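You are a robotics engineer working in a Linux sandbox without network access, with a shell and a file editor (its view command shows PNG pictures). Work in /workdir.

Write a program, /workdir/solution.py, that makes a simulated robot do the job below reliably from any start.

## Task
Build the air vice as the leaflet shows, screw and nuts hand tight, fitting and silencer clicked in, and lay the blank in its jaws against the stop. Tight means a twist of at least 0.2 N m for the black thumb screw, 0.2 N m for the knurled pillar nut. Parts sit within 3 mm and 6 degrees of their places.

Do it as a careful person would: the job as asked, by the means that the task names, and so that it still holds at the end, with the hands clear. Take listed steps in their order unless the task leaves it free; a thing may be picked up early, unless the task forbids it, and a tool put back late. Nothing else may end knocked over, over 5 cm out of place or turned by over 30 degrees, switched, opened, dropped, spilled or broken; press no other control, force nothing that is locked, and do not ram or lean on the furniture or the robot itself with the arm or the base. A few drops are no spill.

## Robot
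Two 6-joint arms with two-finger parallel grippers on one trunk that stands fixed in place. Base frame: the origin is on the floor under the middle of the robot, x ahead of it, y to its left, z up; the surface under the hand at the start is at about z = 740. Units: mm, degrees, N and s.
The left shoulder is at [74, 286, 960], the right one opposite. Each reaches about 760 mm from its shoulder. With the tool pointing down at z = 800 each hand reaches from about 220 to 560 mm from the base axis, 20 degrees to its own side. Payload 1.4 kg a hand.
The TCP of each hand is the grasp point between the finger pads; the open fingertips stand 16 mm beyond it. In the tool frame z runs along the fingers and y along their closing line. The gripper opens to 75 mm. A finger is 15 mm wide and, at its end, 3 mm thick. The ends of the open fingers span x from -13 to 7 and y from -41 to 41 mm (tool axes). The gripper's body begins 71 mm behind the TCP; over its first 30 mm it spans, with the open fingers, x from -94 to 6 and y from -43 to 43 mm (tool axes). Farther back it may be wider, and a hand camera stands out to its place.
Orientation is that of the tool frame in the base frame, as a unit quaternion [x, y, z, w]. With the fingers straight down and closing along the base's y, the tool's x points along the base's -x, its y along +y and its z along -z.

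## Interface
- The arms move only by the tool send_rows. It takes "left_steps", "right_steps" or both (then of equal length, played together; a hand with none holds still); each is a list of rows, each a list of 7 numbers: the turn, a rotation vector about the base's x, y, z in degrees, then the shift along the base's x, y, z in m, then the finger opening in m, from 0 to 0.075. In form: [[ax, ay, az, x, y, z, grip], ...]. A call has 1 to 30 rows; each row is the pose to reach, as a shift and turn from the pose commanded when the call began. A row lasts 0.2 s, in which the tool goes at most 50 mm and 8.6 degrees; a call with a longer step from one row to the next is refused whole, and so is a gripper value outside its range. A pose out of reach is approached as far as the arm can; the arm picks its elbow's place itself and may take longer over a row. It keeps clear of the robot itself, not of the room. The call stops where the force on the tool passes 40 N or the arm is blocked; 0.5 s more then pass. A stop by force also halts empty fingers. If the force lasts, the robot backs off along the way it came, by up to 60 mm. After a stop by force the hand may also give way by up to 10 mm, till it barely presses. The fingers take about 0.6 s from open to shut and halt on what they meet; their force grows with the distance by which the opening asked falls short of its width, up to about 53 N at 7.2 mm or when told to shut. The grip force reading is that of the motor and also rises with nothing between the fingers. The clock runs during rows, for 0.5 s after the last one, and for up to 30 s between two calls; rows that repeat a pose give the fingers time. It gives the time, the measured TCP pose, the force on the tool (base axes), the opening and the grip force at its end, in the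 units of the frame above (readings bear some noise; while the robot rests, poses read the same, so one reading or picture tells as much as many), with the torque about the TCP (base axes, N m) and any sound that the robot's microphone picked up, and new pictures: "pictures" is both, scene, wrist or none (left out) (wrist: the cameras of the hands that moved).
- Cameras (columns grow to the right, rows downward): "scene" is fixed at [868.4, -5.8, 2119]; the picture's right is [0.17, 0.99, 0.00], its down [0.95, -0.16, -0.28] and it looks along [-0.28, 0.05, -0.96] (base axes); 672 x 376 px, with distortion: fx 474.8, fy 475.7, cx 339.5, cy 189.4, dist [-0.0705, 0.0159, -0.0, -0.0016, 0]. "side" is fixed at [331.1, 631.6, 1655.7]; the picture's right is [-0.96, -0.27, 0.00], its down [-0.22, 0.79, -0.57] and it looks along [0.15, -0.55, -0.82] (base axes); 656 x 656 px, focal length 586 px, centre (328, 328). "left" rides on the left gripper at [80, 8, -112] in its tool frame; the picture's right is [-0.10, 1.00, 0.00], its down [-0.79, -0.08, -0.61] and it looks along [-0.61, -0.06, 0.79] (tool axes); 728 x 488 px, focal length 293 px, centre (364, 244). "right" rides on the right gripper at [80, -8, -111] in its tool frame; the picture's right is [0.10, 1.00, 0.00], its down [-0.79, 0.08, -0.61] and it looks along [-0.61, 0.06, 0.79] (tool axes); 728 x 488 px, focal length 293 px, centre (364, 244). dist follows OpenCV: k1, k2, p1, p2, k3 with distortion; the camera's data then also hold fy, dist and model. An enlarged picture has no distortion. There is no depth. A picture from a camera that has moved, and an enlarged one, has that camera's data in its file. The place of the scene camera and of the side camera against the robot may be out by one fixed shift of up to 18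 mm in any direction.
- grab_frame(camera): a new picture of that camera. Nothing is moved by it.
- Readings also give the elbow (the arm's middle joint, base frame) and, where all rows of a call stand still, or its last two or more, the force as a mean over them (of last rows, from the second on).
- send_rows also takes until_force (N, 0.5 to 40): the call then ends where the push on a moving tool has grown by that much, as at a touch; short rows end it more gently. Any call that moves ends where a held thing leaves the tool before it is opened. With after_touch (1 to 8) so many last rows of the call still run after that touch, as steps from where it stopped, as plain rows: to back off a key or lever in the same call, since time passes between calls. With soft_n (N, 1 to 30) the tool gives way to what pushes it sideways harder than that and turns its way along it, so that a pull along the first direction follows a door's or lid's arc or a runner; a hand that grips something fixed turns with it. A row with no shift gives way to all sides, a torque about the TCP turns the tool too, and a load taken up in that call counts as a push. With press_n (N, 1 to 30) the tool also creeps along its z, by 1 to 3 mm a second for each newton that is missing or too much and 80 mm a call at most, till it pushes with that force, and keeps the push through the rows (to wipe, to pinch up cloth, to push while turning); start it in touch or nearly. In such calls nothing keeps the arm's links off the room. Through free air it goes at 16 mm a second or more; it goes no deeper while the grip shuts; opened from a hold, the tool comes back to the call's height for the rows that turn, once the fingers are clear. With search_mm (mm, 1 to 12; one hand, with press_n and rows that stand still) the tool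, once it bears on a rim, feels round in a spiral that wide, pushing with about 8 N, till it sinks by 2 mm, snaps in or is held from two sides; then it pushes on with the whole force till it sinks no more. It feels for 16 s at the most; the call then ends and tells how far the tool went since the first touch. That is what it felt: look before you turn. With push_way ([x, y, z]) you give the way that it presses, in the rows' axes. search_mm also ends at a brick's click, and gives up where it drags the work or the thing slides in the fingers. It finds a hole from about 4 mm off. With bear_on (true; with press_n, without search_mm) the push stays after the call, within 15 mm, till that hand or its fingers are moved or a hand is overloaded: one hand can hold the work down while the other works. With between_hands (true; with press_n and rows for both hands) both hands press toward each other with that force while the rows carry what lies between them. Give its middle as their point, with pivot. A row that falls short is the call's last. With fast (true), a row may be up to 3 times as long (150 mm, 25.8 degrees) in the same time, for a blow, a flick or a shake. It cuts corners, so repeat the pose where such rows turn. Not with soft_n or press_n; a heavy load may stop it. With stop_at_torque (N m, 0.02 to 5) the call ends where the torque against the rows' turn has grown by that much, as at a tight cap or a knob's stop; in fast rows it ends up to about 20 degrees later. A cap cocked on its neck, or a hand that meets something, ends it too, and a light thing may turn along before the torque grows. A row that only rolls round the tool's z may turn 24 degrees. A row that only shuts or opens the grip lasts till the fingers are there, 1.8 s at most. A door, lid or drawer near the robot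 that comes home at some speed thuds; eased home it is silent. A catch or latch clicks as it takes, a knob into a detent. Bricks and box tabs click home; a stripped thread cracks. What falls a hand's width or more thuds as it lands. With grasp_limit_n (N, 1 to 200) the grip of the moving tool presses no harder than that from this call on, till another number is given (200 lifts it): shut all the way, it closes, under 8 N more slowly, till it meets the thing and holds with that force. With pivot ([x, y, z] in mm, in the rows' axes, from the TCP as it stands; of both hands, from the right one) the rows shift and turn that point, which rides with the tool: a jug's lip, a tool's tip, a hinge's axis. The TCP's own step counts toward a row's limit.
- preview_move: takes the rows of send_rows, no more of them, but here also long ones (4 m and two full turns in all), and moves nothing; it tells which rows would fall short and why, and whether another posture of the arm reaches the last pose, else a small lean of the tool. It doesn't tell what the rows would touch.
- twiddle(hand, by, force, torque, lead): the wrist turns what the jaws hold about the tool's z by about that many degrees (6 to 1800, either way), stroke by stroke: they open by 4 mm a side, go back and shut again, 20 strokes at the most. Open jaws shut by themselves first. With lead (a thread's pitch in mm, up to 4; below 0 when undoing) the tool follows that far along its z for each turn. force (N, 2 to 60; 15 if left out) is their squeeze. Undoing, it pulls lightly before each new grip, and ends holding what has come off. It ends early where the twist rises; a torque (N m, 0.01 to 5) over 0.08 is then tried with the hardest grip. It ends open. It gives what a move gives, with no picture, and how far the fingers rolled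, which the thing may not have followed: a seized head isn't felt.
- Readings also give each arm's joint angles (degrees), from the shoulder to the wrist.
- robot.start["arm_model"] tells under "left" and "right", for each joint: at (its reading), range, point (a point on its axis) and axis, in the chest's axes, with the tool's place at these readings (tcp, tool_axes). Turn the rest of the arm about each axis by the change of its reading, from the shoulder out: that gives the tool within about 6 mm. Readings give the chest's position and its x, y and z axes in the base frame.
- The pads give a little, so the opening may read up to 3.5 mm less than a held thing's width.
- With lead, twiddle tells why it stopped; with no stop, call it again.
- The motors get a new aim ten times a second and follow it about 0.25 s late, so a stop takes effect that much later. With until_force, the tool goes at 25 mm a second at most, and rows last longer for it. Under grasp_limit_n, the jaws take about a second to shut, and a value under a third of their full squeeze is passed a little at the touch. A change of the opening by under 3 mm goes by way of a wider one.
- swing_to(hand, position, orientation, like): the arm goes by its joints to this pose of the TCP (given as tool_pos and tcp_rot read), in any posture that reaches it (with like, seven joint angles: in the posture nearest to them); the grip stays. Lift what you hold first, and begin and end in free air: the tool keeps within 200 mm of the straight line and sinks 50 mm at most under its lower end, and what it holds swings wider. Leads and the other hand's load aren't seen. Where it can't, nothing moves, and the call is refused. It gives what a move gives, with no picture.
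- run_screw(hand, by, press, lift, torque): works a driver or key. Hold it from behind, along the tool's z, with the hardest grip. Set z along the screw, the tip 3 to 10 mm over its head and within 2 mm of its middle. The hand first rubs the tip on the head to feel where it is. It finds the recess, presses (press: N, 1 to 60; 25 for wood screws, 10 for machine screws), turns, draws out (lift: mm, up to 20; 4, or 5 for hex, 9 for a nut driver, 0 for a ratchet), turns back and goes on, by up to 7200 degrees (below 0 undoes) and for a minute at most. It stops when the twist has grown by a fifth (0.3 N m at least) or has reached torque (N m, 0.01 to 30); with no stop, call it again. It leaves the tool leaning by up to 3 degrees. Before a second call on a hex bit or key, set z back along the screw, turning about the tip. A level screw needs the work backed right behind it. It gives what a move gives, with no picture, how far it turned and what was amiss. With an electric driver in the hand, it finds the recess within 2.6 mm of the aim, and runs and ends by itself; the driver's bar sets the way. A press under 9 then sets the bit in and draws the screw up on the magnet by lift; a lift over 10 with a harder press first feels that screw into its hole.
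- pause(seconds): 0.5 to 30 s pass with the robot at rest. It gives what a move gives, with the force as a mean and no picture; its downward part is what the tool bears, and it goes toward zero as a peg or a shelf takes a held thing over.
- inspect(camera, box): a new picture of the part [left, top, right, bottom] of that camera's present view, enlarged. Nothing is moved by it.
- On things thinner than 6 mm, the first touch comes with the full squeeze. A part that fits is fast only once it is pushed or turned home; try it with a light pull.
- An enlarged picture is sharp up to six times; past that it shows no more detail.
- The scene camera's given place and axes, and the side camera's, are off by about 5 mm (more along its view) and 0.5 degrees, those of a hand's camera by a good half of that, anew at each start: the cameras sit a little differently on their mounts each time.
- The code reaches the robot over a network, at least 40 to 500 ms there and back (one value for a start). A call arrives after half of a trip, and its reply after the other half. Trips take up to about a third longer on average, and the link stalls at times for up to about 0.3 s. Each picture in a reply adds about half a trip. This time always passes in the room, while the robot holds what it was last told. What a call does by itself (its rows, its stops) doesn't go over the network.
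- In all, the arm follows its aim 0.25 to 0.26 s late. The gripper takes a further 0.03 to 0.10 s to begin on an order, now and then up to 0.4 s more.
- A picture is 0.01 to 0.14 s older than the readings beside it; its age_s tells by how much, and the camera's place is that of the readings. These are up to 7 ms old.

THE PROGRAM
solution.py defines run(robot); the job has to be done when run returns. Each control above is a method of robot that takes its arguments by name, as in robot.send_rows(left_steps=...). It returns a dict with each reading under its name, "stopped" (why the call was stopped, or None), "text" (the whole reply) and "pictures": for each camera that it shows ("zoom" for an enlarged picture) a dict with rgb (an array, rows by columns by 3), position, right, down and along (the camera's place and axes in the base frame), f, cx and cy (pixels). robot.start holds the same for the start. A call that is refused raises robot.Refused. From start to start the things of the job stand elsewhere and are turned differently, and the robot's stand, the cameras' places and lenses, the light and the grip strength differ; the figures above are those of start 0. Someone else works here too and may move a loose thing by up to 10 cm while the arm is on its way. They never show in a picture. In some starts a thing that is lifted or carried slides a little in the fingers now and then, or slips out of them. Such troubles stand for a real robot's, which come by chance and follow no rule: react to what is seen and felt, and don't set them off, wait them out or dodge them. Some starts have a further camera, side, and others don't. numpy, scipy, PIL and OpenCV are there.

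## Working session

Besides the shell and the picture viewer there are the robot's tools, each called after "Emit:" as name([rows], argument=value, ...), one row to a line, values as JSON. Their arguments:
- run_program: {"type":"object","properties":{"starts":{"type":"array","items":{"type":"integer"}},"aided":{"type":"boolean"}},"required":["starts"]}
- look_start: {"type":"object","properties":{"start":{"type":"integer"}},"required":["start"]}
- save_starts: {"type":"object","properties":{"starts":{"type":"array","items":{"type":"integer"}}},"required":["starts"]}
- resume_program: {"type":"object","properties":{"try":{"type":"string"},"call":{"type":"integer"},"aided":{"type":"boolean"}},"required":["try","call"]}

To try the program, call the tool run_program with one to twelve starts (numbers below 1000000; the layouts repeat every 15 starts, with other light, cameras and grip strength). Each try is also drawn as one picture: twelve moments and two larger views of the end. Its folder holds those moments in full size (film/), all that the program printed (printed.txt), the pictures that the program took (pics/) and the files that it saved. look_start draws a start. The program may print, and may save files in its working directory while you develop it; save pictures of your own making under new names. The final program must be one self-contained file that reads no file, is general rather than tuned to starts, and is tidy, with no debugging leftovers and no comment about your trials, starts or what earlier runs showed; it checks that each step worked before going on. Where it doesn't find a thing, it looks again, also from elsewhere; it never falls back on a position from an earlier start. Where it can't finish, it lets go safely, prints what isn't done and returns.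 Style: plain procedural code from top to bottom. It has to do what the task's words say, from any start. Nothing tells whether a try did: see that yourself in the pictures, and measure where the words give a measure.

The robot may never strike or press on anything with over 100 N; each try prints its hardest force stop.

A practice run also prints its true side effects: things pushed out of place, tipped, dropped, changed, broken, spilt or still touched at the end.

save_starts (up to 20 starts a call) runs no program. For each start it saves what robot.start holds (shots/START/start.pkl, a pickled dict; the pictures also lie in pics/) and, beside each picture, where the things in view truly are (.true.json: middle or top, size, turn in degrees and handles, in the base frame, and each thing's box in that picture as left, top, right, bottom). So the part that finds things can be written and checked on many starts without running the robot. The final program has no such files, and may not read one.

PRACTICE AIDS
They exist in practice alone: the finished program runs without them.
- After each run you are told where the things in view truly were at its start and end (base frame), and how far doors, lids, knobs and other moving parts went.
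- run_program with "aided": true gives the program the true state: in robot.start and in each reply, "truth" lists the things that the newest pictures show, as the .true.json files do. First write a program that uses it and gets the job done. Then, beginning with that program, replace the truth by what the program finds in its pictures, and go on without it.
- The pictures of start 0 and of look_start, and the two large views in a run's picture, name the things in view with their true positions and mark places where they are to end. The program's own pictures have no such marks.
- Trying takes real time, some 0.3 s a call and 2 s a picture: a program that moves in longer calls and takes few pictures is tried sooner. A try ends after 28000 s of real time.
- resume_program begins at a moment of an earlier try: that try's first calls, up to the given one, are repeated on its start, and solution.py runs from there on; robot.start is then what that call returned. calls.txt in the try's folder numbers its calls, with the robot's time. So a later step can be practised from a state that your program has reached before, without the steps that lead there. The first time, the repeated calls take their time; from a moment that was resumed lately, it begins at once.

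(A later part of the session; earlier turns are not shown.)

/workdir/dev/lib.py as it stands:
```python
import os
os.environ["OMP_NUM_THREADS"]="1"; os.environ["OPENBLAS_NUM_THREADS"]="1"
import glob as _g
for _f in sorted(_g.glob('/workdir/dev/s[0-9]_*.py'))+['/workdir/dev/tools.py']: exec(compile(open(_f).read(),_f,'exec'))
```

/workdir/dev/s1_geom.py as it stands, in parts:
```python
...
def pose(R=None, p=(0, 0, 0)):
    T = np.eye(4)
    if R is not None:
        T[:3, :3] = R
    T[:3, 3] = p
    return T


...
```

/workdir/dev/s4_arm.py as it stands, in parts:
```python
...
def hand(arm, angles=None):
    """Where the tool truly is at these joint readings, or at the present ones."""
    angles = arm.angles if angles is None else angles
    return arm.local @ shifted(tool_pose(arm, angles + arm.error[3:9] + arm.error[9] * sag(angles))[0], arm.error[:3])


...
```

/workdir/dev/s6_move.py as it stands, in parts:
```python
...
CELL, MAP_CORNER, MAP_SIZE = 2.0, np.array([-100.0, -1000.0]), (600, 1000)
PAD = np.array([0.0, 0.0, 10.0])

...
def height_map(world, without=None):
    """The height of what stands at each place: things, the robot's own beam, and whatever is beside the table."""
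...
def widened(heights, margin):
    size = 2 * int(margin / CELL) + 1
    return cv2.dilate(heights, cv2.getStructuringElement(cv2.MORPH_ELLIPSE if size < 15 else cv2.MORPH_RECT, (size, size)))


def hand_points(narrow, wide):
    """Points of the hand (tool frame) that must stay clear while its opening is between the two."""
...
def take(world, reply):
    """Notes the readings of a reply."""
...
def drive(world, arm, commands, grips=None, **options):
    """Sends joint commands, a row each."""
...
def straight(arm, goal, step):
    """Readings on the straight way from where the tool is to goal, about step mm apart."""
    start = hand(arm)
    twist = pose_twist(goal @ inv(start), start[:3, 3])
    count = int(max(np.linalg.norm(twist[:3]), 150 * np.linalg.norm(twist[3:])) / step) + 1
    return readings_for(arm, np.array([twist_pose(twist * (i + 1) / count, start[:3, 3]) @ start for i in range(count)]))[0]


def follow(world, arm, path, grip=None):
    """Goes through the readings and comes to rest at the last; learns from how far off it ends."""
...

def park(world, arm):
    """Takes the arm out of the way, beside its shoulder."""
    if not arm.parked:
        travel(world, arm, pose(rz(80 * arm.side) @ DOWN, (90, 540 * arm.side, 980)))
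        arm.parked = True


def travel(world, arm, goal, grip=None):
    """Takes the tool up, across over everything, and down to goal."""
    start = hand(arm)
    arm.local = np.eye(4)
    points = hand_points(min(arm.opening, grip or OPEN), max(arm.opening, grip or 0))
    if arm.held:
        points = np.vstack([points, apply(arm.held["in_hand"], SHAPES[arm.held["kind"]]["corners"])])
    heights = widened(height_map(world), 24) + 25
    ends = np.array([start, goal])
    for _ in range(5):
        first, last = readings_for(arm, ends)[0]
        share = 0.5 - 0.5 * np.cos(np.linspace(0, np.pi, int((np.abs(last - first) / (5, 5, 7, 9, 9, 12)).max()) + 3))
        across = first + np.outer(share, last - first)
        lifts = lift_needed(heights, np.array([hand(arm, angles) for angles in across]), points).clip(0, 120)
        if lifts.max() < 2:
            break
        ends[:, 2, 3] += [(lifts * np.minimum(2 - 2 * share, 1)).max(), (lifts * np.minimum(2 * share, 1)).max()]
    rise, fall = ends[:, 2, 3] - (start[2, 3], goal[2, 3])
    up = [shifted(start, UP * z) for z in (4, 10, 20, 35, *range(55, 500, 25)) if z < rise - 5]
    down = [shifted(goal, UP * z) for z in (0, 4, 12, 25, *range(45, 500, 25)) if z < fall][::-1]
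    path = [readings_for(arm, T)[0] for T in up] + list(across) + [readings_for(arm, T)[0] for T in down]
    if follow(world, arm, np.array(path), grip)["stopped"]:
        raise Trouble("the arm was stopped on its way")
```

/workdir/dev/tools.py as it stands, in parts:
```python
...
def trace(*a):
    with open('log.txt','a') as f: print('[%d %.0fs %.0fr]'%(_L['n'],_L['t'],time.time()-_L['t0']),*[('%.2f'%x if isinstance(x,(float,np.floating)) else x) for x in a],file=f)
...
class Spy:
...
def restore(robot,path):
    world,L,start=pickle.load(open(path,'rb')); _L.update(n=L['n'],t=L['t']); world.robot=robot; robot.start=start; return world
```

Emit:
run_program(starts=[9,2,12,13], aided=true)

```text
start 9: the program ran to its end; ended at 157 s after 72 calls; force stops 0; side effects: none; picture: runs/013_start9/film.png
truly, at the start (base frame, mm): short dowel pin middle [528.0, -300.0, 755.0], turned -70.0 degrees; short dowel pin middle [419.0, 36.0, 755.0], turned 34.0 degrees; fixed jaw middle [488.0, 364.0, 756.0], turned -36.0 degrees; sliding jaw middle [422.0, 466.0, 756.0], turned 138.0 degrees; keeper strip middle [680.0, 285.0, 745.0], turned 46.0 degrees; stepped soft jaw middle [575.0, 486.0, 760.0], turned -52.0 degrees; keeper strip middle [697.0, 418.0, 745.0], turned 123.0 degrees; stepped soft jaw middle [505.0, 553.0, 760.0], turned -162.0 degrees; air cylinder middle [656.0, -102.0, 761.0], turned -159.0 degrees; rod guard middle [439.0, -393.0, 758.0], turned 116.0 degrees; orange tipped stop pin middle [425.0, -142.0, 777.0], turned -90.0 degrees; trial blank middle [608.0, -238.0, 750.0], turned 39.0 degrees; black thumb screw middle [421.0, -307.0, 773.0], turned -23.0 degrees; knurled pillar nut middle [481.0, -52.0,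 774.0], turned -90.0 degrees; knurled pillar nut middle [481.0, -106.0, 774.0], turned -90.0 degrees; knurled pillar nut middle [481.0, -160.0, 774.0], turned -90.0 degrees
truly, at the end (base frame, mm): short dowel pin middle [528.0, -300.0, 755.0], turned -70.0 degrees; short dowel pin middle [419.0, 36.0, 755.0], turned 34.0 degrees; fixed jaw middle [488.0, 364.0, 756.0], turned -36.0 degrees; sliding jaw middle [422.0, 466.0, 756.0], turned 138.0 degrees; keeper strip middle [680.0, 285.0, 745.0], turned 46.0 degrees; stepped soft jaw middle [575.0, 486.0, 760.0], turned -52.0 degrees; keeper strip middle [697.0, 418.0, 745.0], turned 123.0 degrees; stepped soft jaw middle [505.0, 553.0, 760.0], turned -162.0 degrees; air cylinder middle [656.0, -102.0, 761.0], turned -159.0 degrees; rod guard middle [439.0, -393.0, 758.0], turned 116.0 degrees; orange tipped stop pin middle [425.0, -142.0, 777.0], turned -90.0 degrees; trial blank middle [608.0, -238.0, 750.0], turned 39.0 degrees; black thumb screw middle [421.0, -307.0, 773.0], turned -23.0 degrees; knurled pillar nut middle [481.0, -52.0, 774.0], turned -90.0 degrees; knurled pillar nut middle [481.0, -106.0, 774.0], turned -90.0 degrees; knurled pillar nut middle [481.0, -160.0, 774.0], turned -90.0 degrees
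time_s: 157.0
left_tool_pos: [521.7, 194.2, 832.6]
left_tcp_rot: [-0.157, 0.954, 0.069, 0.246]
left_force: [-0.1, 0.8, 0.0]
left_moment: [-0.04, -0.02, -0.01]
left_opening: 75.0
left_finger_force: 0.0
left_joint angles: [16.9, 38.1, 0.0, 89.2, 29.8, 109.3, 31.7]
left_elbow: [235.1, 247.0, 1168.0]
right_tool_pos: [90.2, -526.8, 978.2]
right_tcp_rot: [0.612, 0.791, 0.009, -0.005]
right_force: [-0.4, -0.7, -0.8]
right_moment: [-0.01, -0.05, -0.01]
right_opening: 75.0
right_finger_force: 0.0
right_joint angles: [-81.5, 1.2, 0.0, 104.1, 76.0, 89.6, -6.0]
right_elbow: [64.1, -325.2, 1224.0]
left joints allow a turn about the tool's z of: [150.0, -80.0]
chest position: [0.0, 0.0, 960.0]
chest axes: [[1.0, 0.0, 0.0], [0.0, 1.0, 0.0], [0.0, 0.0, 1.0]]

start 2: the program crashed; ended at 61 s after 29 calls; force stops 0; side effects: none; picture: runs/013_start2/film.png
truly, at the start (base frame, mm): short dowel pin middle [583.0, -138.0, 755.0], turned 79.0 degrees; short dowel pin middle [401.0, -551.0, 755.0], turned 47.0 degrees; fixed jaw middle [260.0, -12.0, 756.0], turned 8.0 degrees; sliding jaw middle [256.0, 146.0, 756.0], turned 86.0 degrees; keeper strip middle [300.0, 241.0, 745.0], turned 149.0 degrees; stepped soft jaw middle [342.0, 168.0, 760.0], turned -51.0 degrees; keeper strip middle [489.0, 72.0, 745.0], turned -6.0 degrees; stepped soft jaw middle [403.0, 270.0, 760.0], turned 177.0 degrees; air cylinder middle [435.0, -310.0, 761.0], turned -85.0 degrees; rod guard middle [547.0, -370.0, 758.0], turned -25.0 degrees; orange tipped stop pin middle [257.0, -383.0, 777.0], turned -90.0 degrees; trial blank middle [566.0, -456.0, 750.0], turned -83.0 degrees; black thumb screw middle [290.0, -616.0, 773.0], turned 104.0 degrees; knurled pillar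 nut middle [299.0, -297.0, 774.0], turned 4.0 degrees; knurled pillar nut middle [313.0, -347.0, 774.0], turned -90.0 degrees; knurled pillar nut middle [300.0, -424.0, 774.0], turned 101.0 degrees
truly, at the end (base frame, mm): short dowel pin middle [583.0, -138.0, 755.0], turned 79.0 degrees; short dowel pin middle [401.0, -551.0, 755.0], turned 47.0 degrees; fixed jaw middle [260.0, -12.0, 756.0], turned 8.0 degrees; sliding jaw middle [256.0, 146.0, 756.0], turned 86.0 degrees; keeper strip middle [300.0, 241.0, 745.0], turned 149.0 degrees; stepped soft jaw middle [342.0, 168.0, 760.0], turned -51.0 degrees; keeper strip middle [489.0, 72.0, 745.0], turned -6.0 degrees; stepped soft jaw middle [403.0, 270.0, 760.0], turned 177.0 degrees; air cylinder middle [435.0, -310.0, 761.0], turned -85.0 degrees; rod guard middle [547.0, -370.0, 758.0], turned -25.0 degrees; orange tipped stop pin middle [257.0, -383.0, 777.0], turned -90.0 degrees; trial blank middle [566.0, -456.0, 750.0], turned -83.0 degrees; black thumb screw middle [290.0, -616.0, 773.0], turned 104.0 degrees; knurled pillar nut middle [299.0, -297.0, 774.0], turned 4.0 degrees; knurled pillar nut middle [313.0, -347.0, 774.0], turned -90.0 degrees; knurled pillar nut middle [300.0, -424.0, 774.0], turned 101.0 degrees
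Traceback (most recent call last):
  File "solution.py", line 5, in run
    world=wake(Spy(robot)); checkpoint(world,'wake')
  File "/workdir/dev/s7_look.py", line 184, in wake
    calibrate(world, left)
    ~~~~~~~~~^^^^^^^^^^^^^
  File "/workdir/dev/s7_look.py", line 120, in calibrate
    travel(world, arm, choices.pop(np.argmax(gains / np.power(near, 2)) if seen else np.argmin(near))[0])
    ~~~~~~^^^^^^^^^^^^^^^^^^^^^^^^^^^^^^^^^^^^^^^^^^^^^^^^^^^^^^^^^^^^^^^^^^^^^^^^^^^^^^^^^^^^^^^^^^^^^^^
  File "/workdir/dev/s6_move.py", line 163, in travel
    if follow(world, arm, np.array(path), grip)["stopped"]:
       ~~~~~~^^^^^^^^^^^^^^^^^^^^^^^^^^^^^^^^^^
  File "/workdir/dev/s6_move.py", line 123, in follow
    reply = drive(world, arm, commands + [commands[-1], at_rest(arm, path[-1])], grip)
  File "/workdir/dev/s6_move.py", line 91, in drive
    reply = take(world, world.robot.send_rows(**{arm.name + "_steps": rows}, fast=True, **options))
                        ~~~~~~~~~~~~~~~~~~~~~^^^^^^^^^^^^^^^^^^^^^^^^^^^^^^^^^^^^^^^^^^^^^^^^^^^^^
  File "/workdir/dev/tools.py", line 71, in f
    r=getattr(s.r,k)(**kw); _L['n']+=1; _L['t']=r.get('time_s',_L['t'])
Refused: row 1 steps farther than a row can; nothing moved

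start 12: the program ran to its end; ended at 144 s after 68 calls; force stops 4, the hardest at 40 N; side effects: none; picture: runs/013_start12/film.png
truly, at the start (base frame, mm): short dowel pin middle [400.0, 61.0, 755.0], turned 158.0 degrees; short dowel pin middle [488.0, 35.0, 755.0], turned -15.0 degrees; fixed jaw middle [467.0, 218.0, 756.0], turned 143.0 degrees; sliding jaw middle [564.0, 458.0, 756.0], turned -68.0 degrees; keeper strip middle [432.0, 430.0, 745.0], turned -67.0 degrees; stepped soft jaw middle [541.0, 317.0, 760.0], turned -1.0 degrees; keeper strip middle [746.0, 103.0, 745.0], turned -14.0 degrees; stepped soft jaw middle [688.0, 296.0, 760.0], turned -150.0 degrees; air cylinder middle [638.0, -175.0, 761.0], turned -77.0 degrees; rod guard middle [753.0, -144.0, 758.0], turned 176.0 degrees; orange tipped stop pin middle [457.0, -183.0, 777.0], turned -90.0 degrees; trial blank middle [620.0, -344.0, 750.0], turned -146.0 degrees; black thumb screw middle [508.0, -393.0, 773.0], turned 143.0 degrees; knurled pillar nut middle [490.0, -36.0, 758.0], turned 152.0 degrees; knurled pillar nut middle [513.0, -147.0, 774.0], turned -90.0 degrees; knurled pillar nut middle [492.0, -193.0, 774.0], turned -171.0 degrees
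truly, at the end (base frame, mm): short dowel pin middle [400.0, 61.0, 755.0], turned 158.0 degrees; short dowel pin middle [488.0, 35.0, 755.0], turned -15.0 degrees; fixed jaw middle [467.0, 218.0, 756.0], turned 143.0 degrees; sliding jaw middle [564.0, 458.0, 756.0], turned -68.0 degrees; keeper strip middle [432.0, 430.0, 745.0], turned -67.0 degrees; stepped soft jaw middle [541.0, 317.0, 760.0], turned -1.0 degrees; keeper strip middle [746.0, 103.0, 745.0], turned -14.0 degrees; stepped soft jaw middle [688.0, 296.0, 760.0], turned -150.0 degrees; air cylinder middle [638.0, -175.0, 761.0], turned -77.0 degrees; rod guard middle [753.0, -144.0, 758.0], turned 176.0 degrees; orange tipped stop pin middle [457.0, -183.0, 777.0], turned -90.0 degrees; trial blank middle [620.0, -344.0, 750.0], turned -146.0 degrees; black thumb screw middle [508.0, -393.0, 773.0], turned 143.0 degrees; knurled pillar nut middle [490.0, -36.0, 758.0], turned 152.0 degrees; knurled pillar nut middle [513.0, -147.0, 774.0], turned -90.0 degrees; knurled pillar nut middle [492.0, -193.0, 774.0], turned -171.0 degrees
time_s: 144.3
left_tool_pos: [569.9, 137.1, 839.8]
left_tcp_rot: [-0.217, 0.937, 0.009, 0.274]
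left_force: [-5.3, 2.6, -1.2]
left_moment: [-0.06, -0.05, -0.05]
left_opening: 74.9
left_finger_force: 0.0
left_joint angles: [20.1, 46.8, 0.0, 73.4, 32.8, 107.6, 41.9]
left_elbow: [259.0, 226.9, 1141.0]
right_tool_pos: [87.6, -544.7, 980.5]
right_tcp_rot: [0.642, 0.767, 0.002, -0.003]
right_force: [-0.3, 0.6, 0.1]
right_moment: [-0.02, -0.02, -0.01]
right_opening: 74.9
right_finger_force: 0.0
right_joint angles: [-82.9, 4.3, 0.0, 100.1, 76.0, 90.1, -3.1]
right_elbow: [64.9, -339.1, 1223.2]
left joints allow a turn about the tool's z of: [160.0, -70.0]
chest position: [-0.1, 0.0, 959.9]
chest axes: [[1.0, 0.0, 0.0], [0.0, 1.0, 0.0], [0.0, 0.0, 1.0]]
stops so far: 4, the hardest at 40 N

start 13: the program ran to its end; ended at 156 s after 67 calls; force stops 0; side effects: none; picture: runs/013_start13/film.png
truly, at the start (base frame, mm): short dowel pin middle [375.0, 158.0, 755.0], turned -24.0 degrees; short dowel pin middle [374.0, 34.0, 755.0], turned -61.0 degrees; fixed jaw middle [408.0, 303.0, 756.0], turned -108.0 degrees; sliding jaw middle [528.0, 454.0, 756.0], turned 4.0 degrees; keeper strip middle [658.0, 470.0, 745.0], turned -170.0 degrees; stepped soft jaw middle [578.0, 321.0, 760.0], turned 112.0 degrees; keeper strip middle [659.0, 294.0, 745.0], turned 141.0 degrees; stepped soft jaw middle [580.0, 571.0, 760.0], turned -10.0 degrees; air cylinder middle [598.0, -91.0, 761.0], turned 124.0 degrees; rod guard middle [751.0, 41.0, 758.0], turned 44.0 degrees; orange tipped stop pin middle [407.0, -133.0, 777.0], turned -90.0 degrees; trial blank middle [751.0, -179.0, 750.0], turned 121.0 degrees; black thumb screw middle [489.0, -316.0, 773.0], turned -58.0 degrees; knurled pillar nut middle [467.0, -56.0, 774.0], turned -95.0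 degrees; knurled pillar nut middle [463.0, -97.0, 774.0], turned -90.0 degrees; knurled pillar nut middle [463.0, -151.0, 774.0], turned -90.0 degrees
truly, at the end (base frame, mm): short dowel pin middle [375.0, 158.0, 755.0], turned -24.0 degrees; short dowel pin middle [374.0, 34.0, 755.0], turned -61.0 degrees; fixed jaw middle [408.0, 303.0, 756.0], turned -108.0 degrees; sliding jaw middle [528.0, 454.0, 756.0], turned 4.0 degrees; keeper strip middle [658.0, 470.0, 745.0], turned -170.0 degrees; stepped soft jaw middle [578.0, 321.0, 760.0], turned 112.0 degrees; keeper strip middle [659.0, 294.0, 745.0], turned 141.0 degrees; stepped soft jaw middle [580.0, 571.0, 760.0], turned -10.0 degrees; air cylinder middle [598.0, -91.0, 761.0], turned 124.0 degrees; rod guard middle [751.0, 41.0, 758.0], turned 44.0 degrees; orange tipped stop pin middle [407.0, -133.0, 777.0], turned -90.0 degrees; trial blank middle [751.0, -179.0, 750.0], turned 121.0 degrees; black thumb screw middle [489.0, -316.0, 773.0], turned -58.0 degrees; knurled pillar nut middle [467.0, -56.0, 774.0], turned -95.0 degrees; knurled pillar nut middle [463.0, -97.0, 774.0], turned -90.0 degrees; knurled pillar nut middle [463.0, -151.0, 774.0], turned -90.0 degrees
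time_s: 155.9
left_tool_pos: [520.3, 187.0, 841.0]
left_tcp_rot: [-0.165, 0.941, 0.06, 0.29]
left_force: [5.5, -2.6, -0.3]
left_moment: [0.02, 0.11, -0.01]
left_opening: 75.1
left_finger_force: 0.1
left_joint angles: [18.4, 34.1, 0.0, 95.6, 22.6, 111.3, 33.0]
left_elbow: [219.0, 246.8, 1179.0]
right_tool_pos: [84.1, -529.0, 981.6]
right_tcp_rot: [0.656, 0.755, 0.009, 0.012]
right_force: [-1.3, -0.5, -1.1]
right_moment: [-0.04, -0.05, -0.05]
right_opening: 75.1
right_finger_force: 0.1
right_joint angles: [-84.7, 0.1, 0.0, 104.0, 75.5, 88.3, -2.8]
right_elbow: [62.1, -320.9, 1224.0]
left joints allow a turn about the tool's z of: [150.0, -80.0]
chest position: [-0.1, 0.0, 959.8]
chest axes: [[1.0, 0.0, 0.0], [0.0, 1.0, 0.0], [0.0, 0.0, 1.0]]
```

```bash
cd /workdir/runs && cat 013_start9/log.txt | cut -c1-170; echo; grep -v glide 013_start12/log.txt | cut -c1-200; echo; cat 013_start2/log.txt | cut -c1-200
```

```text
[21 46s 58r] bearings right 0.87 724 [ 1.38 -2.76  8.95  3.06  0.26 -3.51] [-3.   -7.11  0.2  -0.31 -0.28 -0.19 -0.96 -0.13  3.99  0.18]
[23 50s 61r] bearings right 0.85 569 [ 1.56 -1.2   2.43 -0.11  0.07 -0.11] [-1.31 -9.99  2.96  0.01 -0.07 -0.52 -1.18  0.08  4.32  0.29]
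[25 55s 64r] bearings right 0.89 707 [ 0.43 -0.46  0.5   0.23  0.2   0.03] [ -1.02 -10.08   2.71  -0.02  -0.14  -0.48  -1.15  -0.02   4.34   0.29]
[27 58s 66r] bearings right 0.92 615 [ 0.64 -0.18  0.09  0.15 -0.03 -0.2 ] [-0.86 -9.8   2.48 -0.06 -0.28 -0.42 -1.2  -0.05  4.36  0.32]
[29 61s 68r] bearings right 0.87 729 [-0.01 -0.48 -0.34 -0.07 -0.24  0.05] [-1.45 -9.56  2.48 -0.13 -0.23 -0.43 -1.23 -0.04  4.27  0.3 ]
[34 84s 79r] bearings left 0.93 677 [ 6.71  3.22  4.68 -1.62 -2.61  2.8 ] [-5.14 -7.26  2.01  0.8  -0.6   0.13 -2.31  0.75 -2.13  0.21]
[36 88s 81r] bearings left 0.94 240 [-2.29 -0.57 -1.33 -0.17 -0.29  0.14] [-7.45 -6.43  2.71  0.72 -0.16 -0.49 -2.3   0.79 -2.28  0.25]
[38 94s 84r] bearings left 0.91 507 [-0.75  2.35 -1.06  0.1   0.15 -0.35] [-6.83 -3.59  2.35  0.4  -0.08 -0.24 -2.28  0.74 -2.48  0.14]
[40 100s 87r] bearings left 0.92 731 [-2.09  0.1  -0.87  0.14 -0.33  0.14] [-8.14 -2.09  1.42  0.18  0.08 -0.65 -2.11  0.59 -2.72  0.13]
[42 103s 89r] bearings left 0.93 708 [ 1.22  0.48  0.7  -0.07 -0.07  0.29] [-7.85 -2.23  1.31  0.22  0.03 -0.62 -2.11  0.62 -2.74  0.12]
[42 103s 89r] CHECKPOINT wake call 42
[43 107s 90r] travel [-3.18  0.68 -0.41  0.21  0.41 -0.45]
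[44 109s 91r] glide [-0.15 -0.2  -2.73  0.04  0.29  0.18] [-0.02  0.46 -0.19  0.05 -0.01 -0.21]
[45 110s 92r] glide [-0.98 -0.61  0.53  0.06  0.02 -0.21] [-0.12 -0.18  0.17  0.02 -0.01  0.1 ]
[46 112s 92r] glide [-0.66  0.01  0.53 -0.05  0.04  0.08] [-0.01 -0.15  0.12  0.07  0.02 -0.11]
[47 114s 93r] glide [-0.07 -0.09  0.02  0.04  0.05 -0.1 ] [-0.01  0.03 -0.07  0.08  0.02  0.09]
[48 115s 94r] glide [-0.07 -0.19  0.03 -0.03  0.01 -0.01] [-0.01 -0.   -0.01  0.02  0.02 -0.02]
[48 115s 94r] [-0.02 -0.01 -0.11  0.03 -0.04 -0.09] [0.49 1.45 0.75 1.03 0.87 0.76]
[49 117s 95r] travel [-2.45  0.39  1.43 -0.13  0.31  0.14]
[50 119s 96r] glide [ 0.22  1.55 -1.71  0.24  0.02  0.14] [ 0.1   0.22  0.08 -0.26 -0.21  0.1 ]
[51 121s 96r] glide [-1.95  0.62 -1.99  0.    0.71 -0.03] [ 0.08  0.19 -0.14  0.64  0.19  0.  ]
[52 122s 97r] glide [ 1.29 -0.06 -0.35 -0.05 -0.19  0.03] [ 0.03  0.17 -0.13 -0.25  0.01 -0.  ]
[53 124s 98r] glide [-0.29 -0.28 -0.7   0.04  0.14 -0.04] [-0.04  0.1  -0.06  0.09 -0.    0.  ]
[54 125s 99r] glide [ 0.9  -0.06 -0.36 -0.01 -0.11  0.02] [ 0.01  0.15 -0.11 -0.16 -0.01  0.  ]
[54 125s 99r] [-0.07 -0.18 -0.14 -0.29 -0.08 -0.13] [0.5  1.45 0.73 0.93 0.83 0.75]
[55 127s 100r] travel [ 0.81 -4.14  3.6  -0.3  -0.78  0.19]
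[56 129s 101r] glide [ 0.14 -0.91  0.49 -0.15 -0.07 -0.4 ] [-0.   -0.08  0.07 -0.17  0.33  0.25]
[57 131s 101r] glide [ 0.05 -0.41  0.47 -0.1  -0.06 -0.12] [-0.   -0.08  0.05 -0.08  0.13  0.05]
[58 132s 102r] glide [ 0.36  0.19  0.16  0.05 -0.1   0.01] [ 0.01 -0.    0.01 -0.1  -0.07  0.05]
[59 134s 102r] glide [ 0.36  0.29  0.36  0.06 -0.11  0.02] [ 0.02 -0.03  0.02 -0.09 -0.08  0.05]
[60 135s 103r] glide [ 0.36  0.09  0.26  0.05 -0.11  0.  ] [-0.   -0.01  0.01 -0.1  -0.07  0.05]
[60 135s 103r] [ 0.12  0.02 -0.24  0.04 -0.09 -0.03] [0.43 1.52 0.75 1.01 0.84 0.8 ]
[61 138s 104r] travel [-0.24  1.86 -1.22  0.   -0.04 -0.15]
[62 140s 105r] glide [ 0.99 -0.57 -0.26 -0.16  0.06  0.34] [ 0.02  0.45 -0.8   0.44  0.07 -0.36]
[63 142s 106r] glide [-0.6   0.82 -2.52  0.14  0.32 -0.07] [ 0.06  0.3  -0.02  0.04 -0.01  0.13]
[64 143s 106r] glide [-0.69  0.83 -1.91  0.08  0.29  0.13] [ 0.07  0.2   0.02  0.09 -0.01 -0.06]
[65 145s 107r] glide [ 1.68  0.24 -0.09 -0.08 -0.33  0.04] [ 0.07  0.05 -0.02 -0.38 -0.01  0.03]
[66 146s 107r] glide [-1.1   0.52 -0.52  0.1   0.34  0.09] [ 0.02  0.12 -0.15  0.4  -0.03 -0.07]
[66 146s 107r] [ 0.03 -0.25 -0.27 -0.05 -0.12 -0.05] [0.4  1.59 1.01 1.12 0.83 0.77]
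[67 149s 108r] travel [ 0.54  0.84  0.88  0.15 -0.07  0.21]
[68 151s 109r] glide [ 0.3   0.37 -2.03 -0.06  0.01 -0.15] [ 0.09  0.18  0.2  -0.45  0.16  0.21]
[69 153s 110r] glide [ 1.88 -0.22  2.72 -0.22 -0.28  0.21] [ 0.07 -0.07 -0.48  0.28  0.06 -0.19]
[70 154s 111r] glide [ 1.08  0.17  1.3  -0.07 -0.17 -0.05] [ 0.07 -0.06 -0.16 -0.    0.06  0.11]
[71 156s 111r] glide [-1.28  2.08 -1.18  0.05  0.28  0.09] [ 0.21 -0.06  0.32 -0.01  0.08  0.11]
[72 157s 112r] glide [ 1.29  0.89  1.1  -0.04 -0.2   0.14] [ 0.14 -0.03 -0.16 -0.02 -0.02  0.01]
[72 157s 112r] [-0.04 -0.3  -0.07 -0.06 -0.12 -0.03] [0.43 1.55 0.89 1.04 0.78 0.75]

[17 39s 57r] bearings right 0.91 703 [ 7.05  6.67  5.61  1.15 -0.52  0.24] [ 5.6   2.76  0.2   0.03 -0.16 -0.13 -0.55 -0.59  0.17  0.23]
[19 44s 60r] bearings right 0.89 574 [-0.08 -0.53  0.66 -0.09  0.03 -0.25] [ 5.14  3.07  1.35 -0.05 -0.07 -0.08 -0.66 -0.54  0.19  0.23]
[21 48s 62r] bearings right 0.91 720 [-0.28  0.4  -0.61 -0.03  0.12  0.11] [ 4.66  3.57  1.53 -0.13  0.01 -0.1  -0.66 -0.63  0.09  0.22]
[23 51s 64r] bearings right 0.93 723 [ 0.98 -1.82  1.07  0.12 -0.17 -0.45] [ 3.67  4.58  1.48 -0.36  0.05 -0.08 -0.63 -0.7  -0.01  0.18]
[25 54s 66r] bearings right 0.92 632 [ 0.14  0.99  0.2  -0.04 -0.01 -0.13] [ 3.62  5.16  1.43 -0.4  -0.02 -0.06 -0.65 -0.7  -0.02  0.21]
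[30 76s 76r] bearings left 0.90 628 [ 7.01  5.34  2.56  3.29  0.99 -3.85] [14.15  1.65  3.66 -0.18  0.4  -0.58  2.42 -2.22  4.11  0.26]
[32 79s 78r] bearings left 0.90 717 [ 0.11  0.37 -2.34  0.31  0.17  0.02] [15.3  -0.62  1.06  0.03  0.09 -0.24  2.75 -2.23  4.37  0.21]
[34 82s 80r] bearings left 0.90 697 [-0.56 -1.37 -1.22  0.32 -0.38 -0.05] [15.04  0.43  1.87 -0.18  0.21 -0.38  2.54 -2.46  4.22  0.27]
[36 86s 83r] bearings left 0.91 717 [ 0.32 -0.8   0.14  0.05  0.12  0.16] [15.52  0.35  1.86 -0.21  0.13 -0.31  2.55 -2.48  4.15  0.28]
[38 89s 85r] bearings left 0.90 662 [ 0.47 -0.97  0.48 -0.07 -0.02 -0.1 ] [15.79  0.24  1.47 -0.23  0.01 -0.37  2.59 -2.46  4.15  0.32]
[38 89s 85r] CHECKPOINT wake call 38
[39 92s 86r] travel [-2.2  -0.   -3.13  0.25  0.41 -0.38]
[44 99s 89r] [ 0.1  -0.32 -0.17  0.08  0.03 -0.09] [0.42 1.65 1.14 1.13 0.82 0.7 ]
[45 101s 90r] travel [-0.8   3.47  0.15 -0.22  0.05  0.4 ]
[50 108s 93r] [-0.08 -0.08 -0.22  0.04 -0.   -0.03] [0.37 1.63 1.12 1.15 0.83 0.69]
[51 110s 94r] travel [ 2.47 -3.65  3.13 -0.39 -0.4  -0.04]
[56 118s 98r] [ 0.1  -0.34 -0.21  0.03  0.07  0.05] [0.38 1.67 0.85 1.02 0.76 0.69]
[57 121s 99r] travel [-11.44   2.93   3.06  -0.33  -0.51  -0.21]
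[59 126s 101r] STOPPED stopped in row 7 (left hand): the force on the tool passed its limit at 40 N (the readings are from after the stop); the commanded pose is now the measured one
[60 127s 102r] STOPPED stopped in row 5 (left hand): the force on the tool passed its limit at 40 N (the readings are from after the stop); the commanded pose is now the measured one
[61 129s 103r] STOPPED stopped in row 5 (left hand): the force on the tool passed its limit at 40 N (the readings are from after the stop); the commanded pose is now the measured one
[62 131s 104r] STOPPED stopped in row 5 (left hand): the force on the tool passed its limit at 40 N (the readings are from after the stop); the commanded pose is now the measured one
[62 131s 104r] [ 0.12 -0.46 -1.39  0.08  0.01 -0.  ] [0.39 1.63 1.29 1.28 0.73 0.71]
[63 134s 105r] travel [22.36 -5.99 39.38 -2.21 -5.75 -0.44]
[68 144s 109r] [-0.12  2.21 -0.82  1.49 -0.13 -0.26] [0.48 2.03 1.17 0.95 0.74 0.61]

[15 26s 47r] bearings right 0.90 470 [16.68  4.58  1.68 -0.94 -0.55 -0.92] [12.92  5.71  0.55 -0.05 -0.22 -0.23 -0.16  0.94  1.11  0.22]
[17 30s 50r] bearings right 0.91 721 [-1.96  1.71  0.21  0.17 -0.96 -0.3 ] [10.96  4.06  1.24  0.24  0.03 -0.66 -0.38  1.21  1.72  0.23]
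[19 34s 53r] bearings right 0.89 699 [-4.03  0.53 -1.61 -0.37 -0.09  0.05] [10.68  6.76  0.58  0.03 -0.87 -0.36 -0.57  1.33  1.45  0.56]
[21 38s 55r] bearings right 0.93 646 [-0.69  0.55  1.44 -0.04 -0.13 -0.16] [10.49  6.71 -0.25  0.07 -0.85 -0.35 -0.38  1.36  1.54  0.46]
[23 43s 58r] bearings right 0.93 569 [ 0.08  0.16 -0.16 -0.03  0.14 -0.07] [10.52  6.87 -0.2   0.05 -0.85 -0.37 -0.37  1.35  1.53  0.47]
[26 57s 65r] TEXT left hand out of reach, approached as far as the arm can: row 3 (row 3: joint 4 at its end (1 is at the shoulder); short by 23.0 mm and 3.0 degrees)
[28 60s 67r] bearings left 0.00 0 [0. 0. 0. 0. 0. 0.] [10.52  6.87 -0.2   0.    0.    0.    0.    0.    0.    0.3 ]
```

```bash
cd /workdir/dev && python - <<'E'
s=open('s6_move.py').read()
a=s.index('def park'); b=s.index('def travel')
s=s[:a]+'''def folded(arm, swing):
    """The joint angles of the arm drawn in, and swung outward by so many degrees."""
    return np.array([swing * arm.side, 2, 104, 74, 0, 0.0])


def sweep(first, last):
    """Joint angles from first to last, easing in and out, and how far along each is."""
    share = 0.5 - 0.5 * np.cos(np.linspace(0, np.pi, int((np.abs(last - first) / (6, 5, 7, 9, 9, 12)).max()) + 3))
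    return first + np.outer(share, last - first), share


def park(world, arm):
    """Takes the arm out of the way, beside its shoulder."""
    if not arm.parked:
        arm.local = np.eye(4)
        travel(world, arm, hand(arm, folded(arm, 15)))
        drive(world, arm, sweep(folded(arm, 15), folded(arm, 80))[0][::2])
        arm.parked = True


'''+s[b:]
s=s.replace('''    start = hand(arm)
    arm.local = np.eye(4)
    points = hand_points(min''','''    if arm.parked:
        drive(world, arm, sweep(arm.angles, folded(arm, 15))[0][::2])
    arm.local = np.eye(4)
    start = hand(arm)
    points = hand_points(min''')
s=s.replace("heights = widened(height_map(world), 24) + 25","heights = height_map(world)\n    heights = widened(np.where(heights < WALL, heights, np.float32(TABLE)), 24) + 25")
s=s.replace("= 1300\n","= WALL\n").replace("PAD = np.array([0.0, 0.0, 10.0])","WALL = 1300")
s=s.replace("        arm.local = np.eye(4)\n        travel(world, arm, hand","        travel(world, arm, hand")
open('s6_move.py','w').write(s)
E
cat > ../solution.py <<'E'
import sys
sys.path.insert(0,'/workdir/dev')
from lib import *
def run(robot):
    world=restore(Spy(robot),'/workdir/runs/013_start12/ck_wake.pkl'); arm=world.arms[0]
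    G=pose(rz(10)@ry(-40)@DOWN,(560,390,860)); travel(world,arm,G)
    for el in (65,55,48,42,36,30,24,30,36,42,48,55,48,42,36,30,24):
        a=np.array([10,80-(el-13.76)/2,el,0,0,0]); a[3]=140-a[1]-a[2]
        for d in (0,2,0):
            g=a+(0,d,0,0,0,0)
            r=follow(world,arm,np.linspace(arm.angles,g,5)[1:]); trace(el,d,(arm.angles-g)[1:4],r['left_force'],r['left_tool_pos'])
E
grep -n "glide" ../runs/013_start12/log.txt | sed -n 15,20p
```

```text
31:[56 118s 98r] glide [-1.77  0.89 -3.4   0.22  0.3  -0.09] [ 0.    0.05  0.58 -0.3  -0.02  0.13]
34:[58 123s 100r] glide [-18.01   6.33 -24.73   1.26   3.49  -0.02] [-0.01  1.96  0.95  0.81 -0.03  0.02]
36:[59 126s 101r] glide [-18.54   5.73 -18.81   1.12   3.14  -0.09] [-0.08  0.52  2.53  0.31 -0.01  0.01]
38:[60 127s 102r] glide [-10.3    4.21  -0.18   0.22   0.57   0.04] [ 0.05 -1.01  1.61  0.01 -0.02  0.01]
40:[61 129s 103r] glide [-10.28   3.46  -8.55   0.29   0.74  -0.02] [-0.02 -0.86  3.2  -1.55 -0.02  0.01]
42:[62 131s 104r] glide [-2.28  1.53 11.66 -0.64 -1.9   0.06] [ 0.06 -2.28  1.79 -1.55 -0.02  0.01]
```

Emit:
resume_program(try="013_start12", call=38)

```text
start 12: the program ran to its end; ended at 190 s after 52 calls; force stops 0; side effects: none; picture: runs/014_start12/film.png
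truly, at the start (base frame, mm): short dowel pin middle [400.0, 61.0, 755.0], turned 158.0 degrees; short dowel pin middle [488.0, 35.0, 755.0], turned -15.0 degrees; fixed jaw middle [467.0, 218.0, 756.0], turned 143.0 degrees; sliding jaw middle [564.0, 458.0, 756.0], turned -68.0 degrees; keeper strip middle [432.0, 430.0, 745.0], turned -67.0 degrees; stepped soft jaw middle [541.0, 317.0, 760.0], turned -1.0 degrees; keeper strip middle [746.0, 103.0, 745.0], turned -14.0 degrees; stepped soft jaw middle [688.0, 296.0, 760.0], turned -150.0 degrees; air cylinder middle [638.0, -175.0, 761.0], turned -77.0 degrees; rod guard middle [753.0, -144.0, 758.0], turned 176.0 degrees; orange tipped stop pin middle [457.0, -183.0, 777.0], turned -90.0 degrees; trial blank middle [620.0, -344.0, 750.0], turned -146.0 degrees; black thumb screw middle [508.0, -393.0, 773.0], turned 143.0 degrees; knurled pillar nut middle [490.0, -36.0, 758.0], turned 152.0 degrees; knurled pillar nut middle [513.0, -147.0, 774.0], turned -90.0 degrees; knurled pillar nut middle [492.0, -193.0, 774.0], turned -171.0 degrees
truly, at the end (base frame, mm): short dowel pin middle [400.0, 61.0, 755.0], turned 158.0 degrees; short dowel pin middle [488.0, 35.0, 755.0], turned -15.0 degrees; fixed jaw middle [467.0, 218.0, 756.0], turned 143.0 degrees; sliding jaw middle [564.0, 458.0, 756.0], turned -68.0 degrees; keeper strip middle [432.0, 430.0, 745.0], turned -67.0 degrees; stepped soft jaw middle [541.0, 317.0, 760.0], turned -1.0 degrees; keeper strip middle [746.0, 103.0, 745.0], turned -14.0 degrees; stepped soft jaw middle [688.0, 296.0, 760.0], turned -150.0 degrees; air cylinder middle [638.0, -175.0, 761.0], turned -77.0 degrees; rod guard middle [753.0, -144.0, 758.0], turned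 176.0 degrees; orange tipped stop pin middle [457.0, -183.0, 777.0], turned -90.0 degrees; trial blank middle [620.0, -344.0, 750.0], turned -146.0 degrees; black thumb screw middle [508.0, -393.0, 773.0], turned 143.0 degrees; knurled pillar nut middle [490.0, -36.0, 758.0], turned 152.0 degrees; knurled pillar nut middle [513.0, -147.0, 774.0], turned -90.0 degrees; knurled pillar nut middle [492.0, -193.0, 774.0], turned -171.0 degrees
```

```bash
cd /workdir/runs && ls | tail -3; cut -c1-130 $(ls -d 0* | tail -1)/log.txt
```

```text
013_start2
013_start9
014_start12
[40 94s 32r] 65 0 [ 0.14 -0.42 -0.15] [-1.9, -0.7, -0.6] [651.5, 403.9, 835.0]
[41 96s 33r] 65 2 [-0.26  0.36  0.44] [-5.1, -0.8, -0.2] [641.7, 402.5, 812.9]
[42 98s 34r] 65 0 [ 0.62 -1.01 -0.03] [7.4, 0.7, -0.3] [652.7, 405.1, 833.7]
[43 100s 34r] 55 0 [-0.34  0.38 -0.36] [-9.1, -2.3, -0.6] [666.6, 408.2, 837.4]
[44 102s 35r] 55 2 [-0.1  -0.01  0.18] [3.4, 0.9, 0.6] [661.3, 407.0, 815.6]
[45 103s 36r] 55 0 [ 0.24  0.02 -0.71] [0.7, -0.2, -0.1] [668.5, 407.2, 834.5]
[46 105s 36r] 48 0 [ 0.14 -0.62  0.55] [-0.9, -0.3, -0.7] [676.7, 409.3, 838.1]
[47 107s 37r] 48 2 [0.32 0.2  0.08] [-5.8, -0.4, -1.8] [669.9, 407.4, 810.8]
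[48 109s 38r] 48 0 [-0.14  0.9  -0.29] [1.4, 0.4, -1.3] [674.1, 408.0, 833.0]
[49 111s 39r] 42 0 [-0.3  -0.49  0.2 ] [0.4, -0.9, 0.6] [685.4, 410.7, 843.4]
[50 113s 40r] 42 2 [-0.26  1.41 -0.91] [-2.2, 0.1, -1.4] [677.3, 408.1, 811.7]
[51 115s 40r] 42 0 [ 0.99 -0.68  0.92] [9.2, 1.9, -2.3] [680.8, 409.7, 829.3]
[52 117s 41r] 36 0 [-0.   -0.31 -0.12] [-2.8, -0.9, -1.3] [691.0, 411.7, 840.1]
[53 118s 42r] 36 2 [-0.9   1.08 -0.43] [-10.1, -1.7, -0.8] [684.2, 411.4, 819.9]
[54 120s 43r] 36 0 [ 0.03 -0.9   0.88] [7.8, 0.5, 0.3] [689.5, 411.3, 841.5]
[55 122s 43r] 30 0 [-0.    1.19 -0.82] [13.8, 2.1, -0.8] [692.6, 412.3, 832.0]
[56 124s 44r] 30 2 [-0.14 -0.69 -0.13] [-12.5, -2.3, -1.3] [692.7, 412.1, 822.5]
[57 127s 45r] 30 0 [0.04 0.04 0.82] [-4.8, -1.1, 0.2] [690.7, 411.5, 835.6]
[58 128s 46r] 24 0 [ 0.82 -1.2   0.68] [6.8, 0.7, -0.3] [696.7, 412.8, 835.3]
[59 130s 47r] 24 2 [ 1.59 -0.24  0.04] [1.2, 0.4, -2.7] [689.0, 411.5, 800.4]
[60 132s 47r] 24 0 [ 0.22 -0.09  0.09] [8.8, 1.4, -0.8] [696.6, 412.4, 836.0]
[61 134s 48r] 30 0 [-1.13 -0.23 -0.23] [-13.4, -2.5, -1.0] [697.8, 412.5, 852.3]
[62 136s 49r] 30 2 [ 1.33 -0.08  0.4 ] [14.0, 2.8, -3.1] [684.8, 410.2, 801.8]
[63 138s 49r] 30 0 [-0.    0.2  -0.11] [9.8, 1.6, -0.2] [693.7, 411.8, 837.0]
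[64 140s 50r] 36 0 [-0.3   1.39 -0.72] [2.7, 0.5, -1.5] [687.5, 410.8, 833.6]
[65 142s 51r] 36 2 [-1.46 -0.6  -0.13] [-6.1, -0.8, -0.4] [691.0, 411.5, 836.1]
[66 144s 52r] 36 0 [-0.19 -0.19  0.5 ] [-8.8, -0.6, -0.7] [688.8, 410.7, 840.1]
[67 146s 52r] 42 0 [ 0.71  0.21 -0.1 ] [13.0, 1.8, 0.1] [681.7, 409.5, 828.7]
[68 148s 53r] 42 2 [-0.47 -0.45 -0.28] [-2.8, -0.2, -1.4] [683.0, 410.5, 824.5]
[69 150s 54r] 42 0 [-0.    0.07  0.06] [6.4, 1.2, -0.4] [683.1, 410.2, 836.8]
[70 152s 54r] 48 0 [ 0.14 -0.21  0.26] [5.5, 0.5, -0.1] [676.1, 408.8, 836.0]
[71 153s 55r] 48 2 [-0.42  0.99 -0.56] [-3.5, -1.3, -0.2] [670.6, 407.9, 814.9]
[72 155s 56r] 48 0 [ 0.24 -0.71 -0.04] [4.2, 0.5, -1.2] [678.9, 410.3, 838.9]
[73 157s 56r] 55 0 [-0.24  0.17  0.23] [-0.5, 0.3, 0.4] [665.4, 406.7, 836.5]
[74 159s 57r] 55 2 [-0.36  0.28 -0.25] [-5.3, -2.1, -1.0] [662.3, 406.5, 817.3]
[75 161s 58r] 55 0 [ 0.02 -0.19 -0.01] [3.4, 1.0, 0.0] [667.3, 407.4, 836.7]
[76 163s 59r] 48 0 [-0.04 -0.29 -0.23] [2.5, 0.1, -0.3] [678.7, 408.8, 839.5]
[77 165s 59r] 48 2 [-0.12  0.1  -0.1 ] [-9.3, -1.7, -0.6] [672.0, 408.8, 816.5]
[78 167s 60r] 48 0 [ 0.46 -0.09  0.27] [6.5, 0.3, -0.1] [674.7, 409.8, 831.9]
[79 168s 61r] 42 0 [ 0.01 -0.13 -0.35] [-3.1, -0.9, -1.4] [685.3, 411.0, 838.9]
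[80 170s 62r] 42 2 [ 0.01 -0.29  0.5 ] [-10.8, -1.7, -1.6] [678.3, 409.7, 816.8]
[81 172s 62r] 42 0 [0.18 0.1  0.61] [8.4, 0.6, -0.8] [680.6, 409.8, 833.6]
[82 174s 63r] 36 0 [-0.28  0.29 -0.63] [-8.3, -1.6, -0.7] [691.5, 410.2, 840.3]
[83 176s 64r] 36 2 [ 0.52 -1.12  0.36] [-2.4, -0.5, -0.3] [686.7, 410.5, 817.1]
[84 178s 64r] 36 0 [-0.59  0.92 -0.29] [5.6, 0.6, 0.7] [688.1, 412.1, 838.8]
[85 180s 65r] 30 0 [ 0.02 -0.82  0.05] [1.0, 0.8, 0.1] [696.5, 413.0, 843.1]
[86 182s 66r] 30 2 [ 0.96 -1.07  0.69] [10.7, 1.3, -0.5] [688.4, 410.9, 811.4]
[87 184s 67r] 30 0 [-0.52  2.54 -0.87] [-8.5, -1.8, -2.5] [689.1, 411.2, 829.0]
[88 186s 67r] 24 0 [0.91 0.51 0.7 ] [-0.9, 0.1, -1.6] [690.8, 411.3, 823.4]
[89 187s 68r] 24 2 [ 0.24 -1.19  1.09] [0.2, 0.5, -0.9] [691.9, 412.2, 819.0]
[90 190s 69r] 24 0 [-0.56  0.49 -0.95] [-7.6, -1.6, -2.7] [700.2, 412.6, 843.0]
```

```bash
cd /workdir/dev && cat plot.py | head -30; cat > ../solution.py <<'E'
import sys
sys.path.insert(0,'/workdir/dev')
from lib import *
def run(robot):
    world=restore(Spy(robot),'/workdir/runs/013_start12/ck_wake.pkl'); arm=world.arms[0]
    G=pose(rz(0)@ry(-40)@DOWN,(560,300,860)); travel(world,arm,G); D={}
    for el in (50,):
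        a=np.array([0,80-(el-13.76)/2,el,0,0,0]); a[3]=140-a[1]-a[2]
        follow(world,arm,np.linspace(arm.angles,a,8)[1:])
        def rec(tag,rows,**k):
            r=take(world,world.robot.send_rows(left_steps=rows,**k)); D.setdefault(tag,[]).append(np.r_[r.get('left_mean force',r['left_force']),r['left_moment'],arm.angles-a])
        for i in range(15): rec('still',[[0,0,0,0,0,0,.075]]*4)
        for i in range(40): rec('ramp',[[0,0,0,.00015*(1 if i<10 or i>=30 else -1),0,0,.075]]*4)
        for i in range(40): rec('rampfast',[[0,0,0,.00015*(1 if i<10 or i>=30 else -1),0,0,.075]]*4,fast=True)
        for i in range(20): rec('kick',[[0,0,0,0,.003,0,.075]]+[[0,0,0,0,0,0,.075]]*4)
        for i in range(20): rec('kickfast',[[0,0,0,0,.003,0,.075]]+[[0,0,0,0,0,0,.075]]*4,fast=True)
    pickle.dump(D,open('/workdir/dev/N.pkl','wb'))
E
```

```text
import numpy as np, cv2
def plot(series,w=420,h=320,title='',lines=True):
    im=np.full((h,w,3),255,np.uint8); a=np.vstack([np.c_[x,y] for x,y in series]); lo=a.min(0); hi=a.max(0); pad=(hi-lo)*.05+1e-9; lo-=pad; hi+=pad
    f=lambda x,y:(int(40+(x-lo[0])/(hi[0]-lo[0])*(w-45)),int(h-20-(y-lo[1])/(hi[1]-lo[1])*(h-25)))
    for k in (0,1):
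        st=10**np.floor(np.log10((hi[k]-lo[k])/2.5)); st*=[1,2,5,10][int(np.searchsorted([8,16,40],(hi[k]-lo[k])/st))]
        for v in np.arange(np.ceil(lo[k]/st),hi[k]/st)*st:
            p,q=(f(v,lo[1]),f(v,hi[1])) if k==0 else (f(lo[0],v),f(hi[0],v))
            cv2.line(im,p,q,(225,225,225)); cv2.putText(im,'%g'%round(v,6),(p[0]-10,h-5) if k==0 else (0,p[1]+4),0,.35,(0,0,0))
    for (x,y),c in zip(series,[(200,0,0),(0,0,220),(0,150,0),(150,0,150),(0,140,200),(0,0,0)]*9):
        P=[f(*p) for p in zip(x,y)]
        for p in P: cv2.circle(im,p,2,c,-1)
        if lines: cv2.polylines(im,[np.array(P)],False,c)
    cv2.putText(im,title,(50,18),0,.5,(0,0,0)); return im
def save(ims,cols,name='/workdir/v/a.png'):
    ims=ims+[ims[0]*0+255]*(-len(ims)%cols)
    cv2.imwrite(name,np.vstack([np.hstack(ims[i:i+cols]) for i in range(0,len(ims),cols)]))
```

Emit:
resume_program(try="013_start12", call=38)

```text
start 12: the program ran to its end; ended at 303 s after 137 calls; force stops 0; side effects: none; picture: runs/015_start12/film.png
truly, at the start (base frame, mm): short dowel pin middle [400.0, 61.0, 755.0], turned 158.0 degrees; short dowel pin middle [488.0, 35.0, 755.0], turned -15.0 degrees; fixed jaw middle [467.0, 218.0, 756.0], turned 143.0 degrees; sliding jaw middle [564.0, 458.0, 756.0], turned -68.0 degrees; keeper strip middle [432.0, 430.0, 745.0], turned -67.0 degrees; stepped soft jaw middle [541.0, 317.0, 760.0], turned -1.0 degrees; keeper strip middle [746.0, 103.0, 745.0], turned -14.0 degrees; stepped soft jaw middle [688.0, 296.0, 760.0], turned -150.0 degrees; air cylinder middle [638.0, -175.0, 761.0], turned -77.0 degrees; rod guard middle [753.0, -144.0, 758.0], turned 176.0 degrees; orange tipped stop pin middle [457.0, -183.0,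 777.0], turned -90.0 degrees; trial blank middle [620.0, -344.0, 750.0], turned -146.0 degrees; black thumb screw middle [508.0, -393.0, 773.0], turned 143.0 degrees; knurled pillar nut middle [490.0, -36.0, 758.0], turned 152.0 degrees; knurled pillar nut middle [513.0, -147.0, 774.0], turned -90.0 degrees; knurled pillar nut middle [492.0, -193.0, 774.0], turned -171.0 degrees
truly, at the end (base frame, mm): short dowel pin middle [400.0, 61.0, 755.0], turned 158.0 degrees; short dowel pin middle [488.0, 35.0, 755.0], turned -15.0 degrees; fixed jaw middle [467.0, 218.0, 756.0], turned 143.0 degrees; sliding jaw middle [564.0, 458.0, 756.0], turned -68.0 degrees; keeper strip middle [432.0, 430.0, 745.0], turned -67.0 degrees; stepped soft jaw middle [541.0, 317.0, 760.0], turned -1.0 degrees; keeper strip middle [746.0, 103.0, 745.0], turned -14.0 degrees; stepped soft jaw middle [617.0, 298.0, 760.0], turned -176.0 degrees; air cylinder middle [638.0, -175.0, 761.0], turned -77.0 degrees; rod guard middle [753.0, -144.0, 758.0], turned 176.0 degrees; orange tipped stop pin middle [457.0, -183.0, 777.0], turned -90.0 degrees; trial blank middle [620.0, -344.0, 750.0], turned -146.0 degrees; black thumb screw middle [508.0, -393.0, 773.0], turned 143.0 degrees; knurled pillar nut middle [490.0, -36.0, 758.0], turned 152.0 degrees; knurled pillar nut middle [513.0, -147.0, 774.0], turned -90.0 degrees; knurled pillar nut middle [492.0, -193.0, 774.0], turned -171.0 degrees
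```

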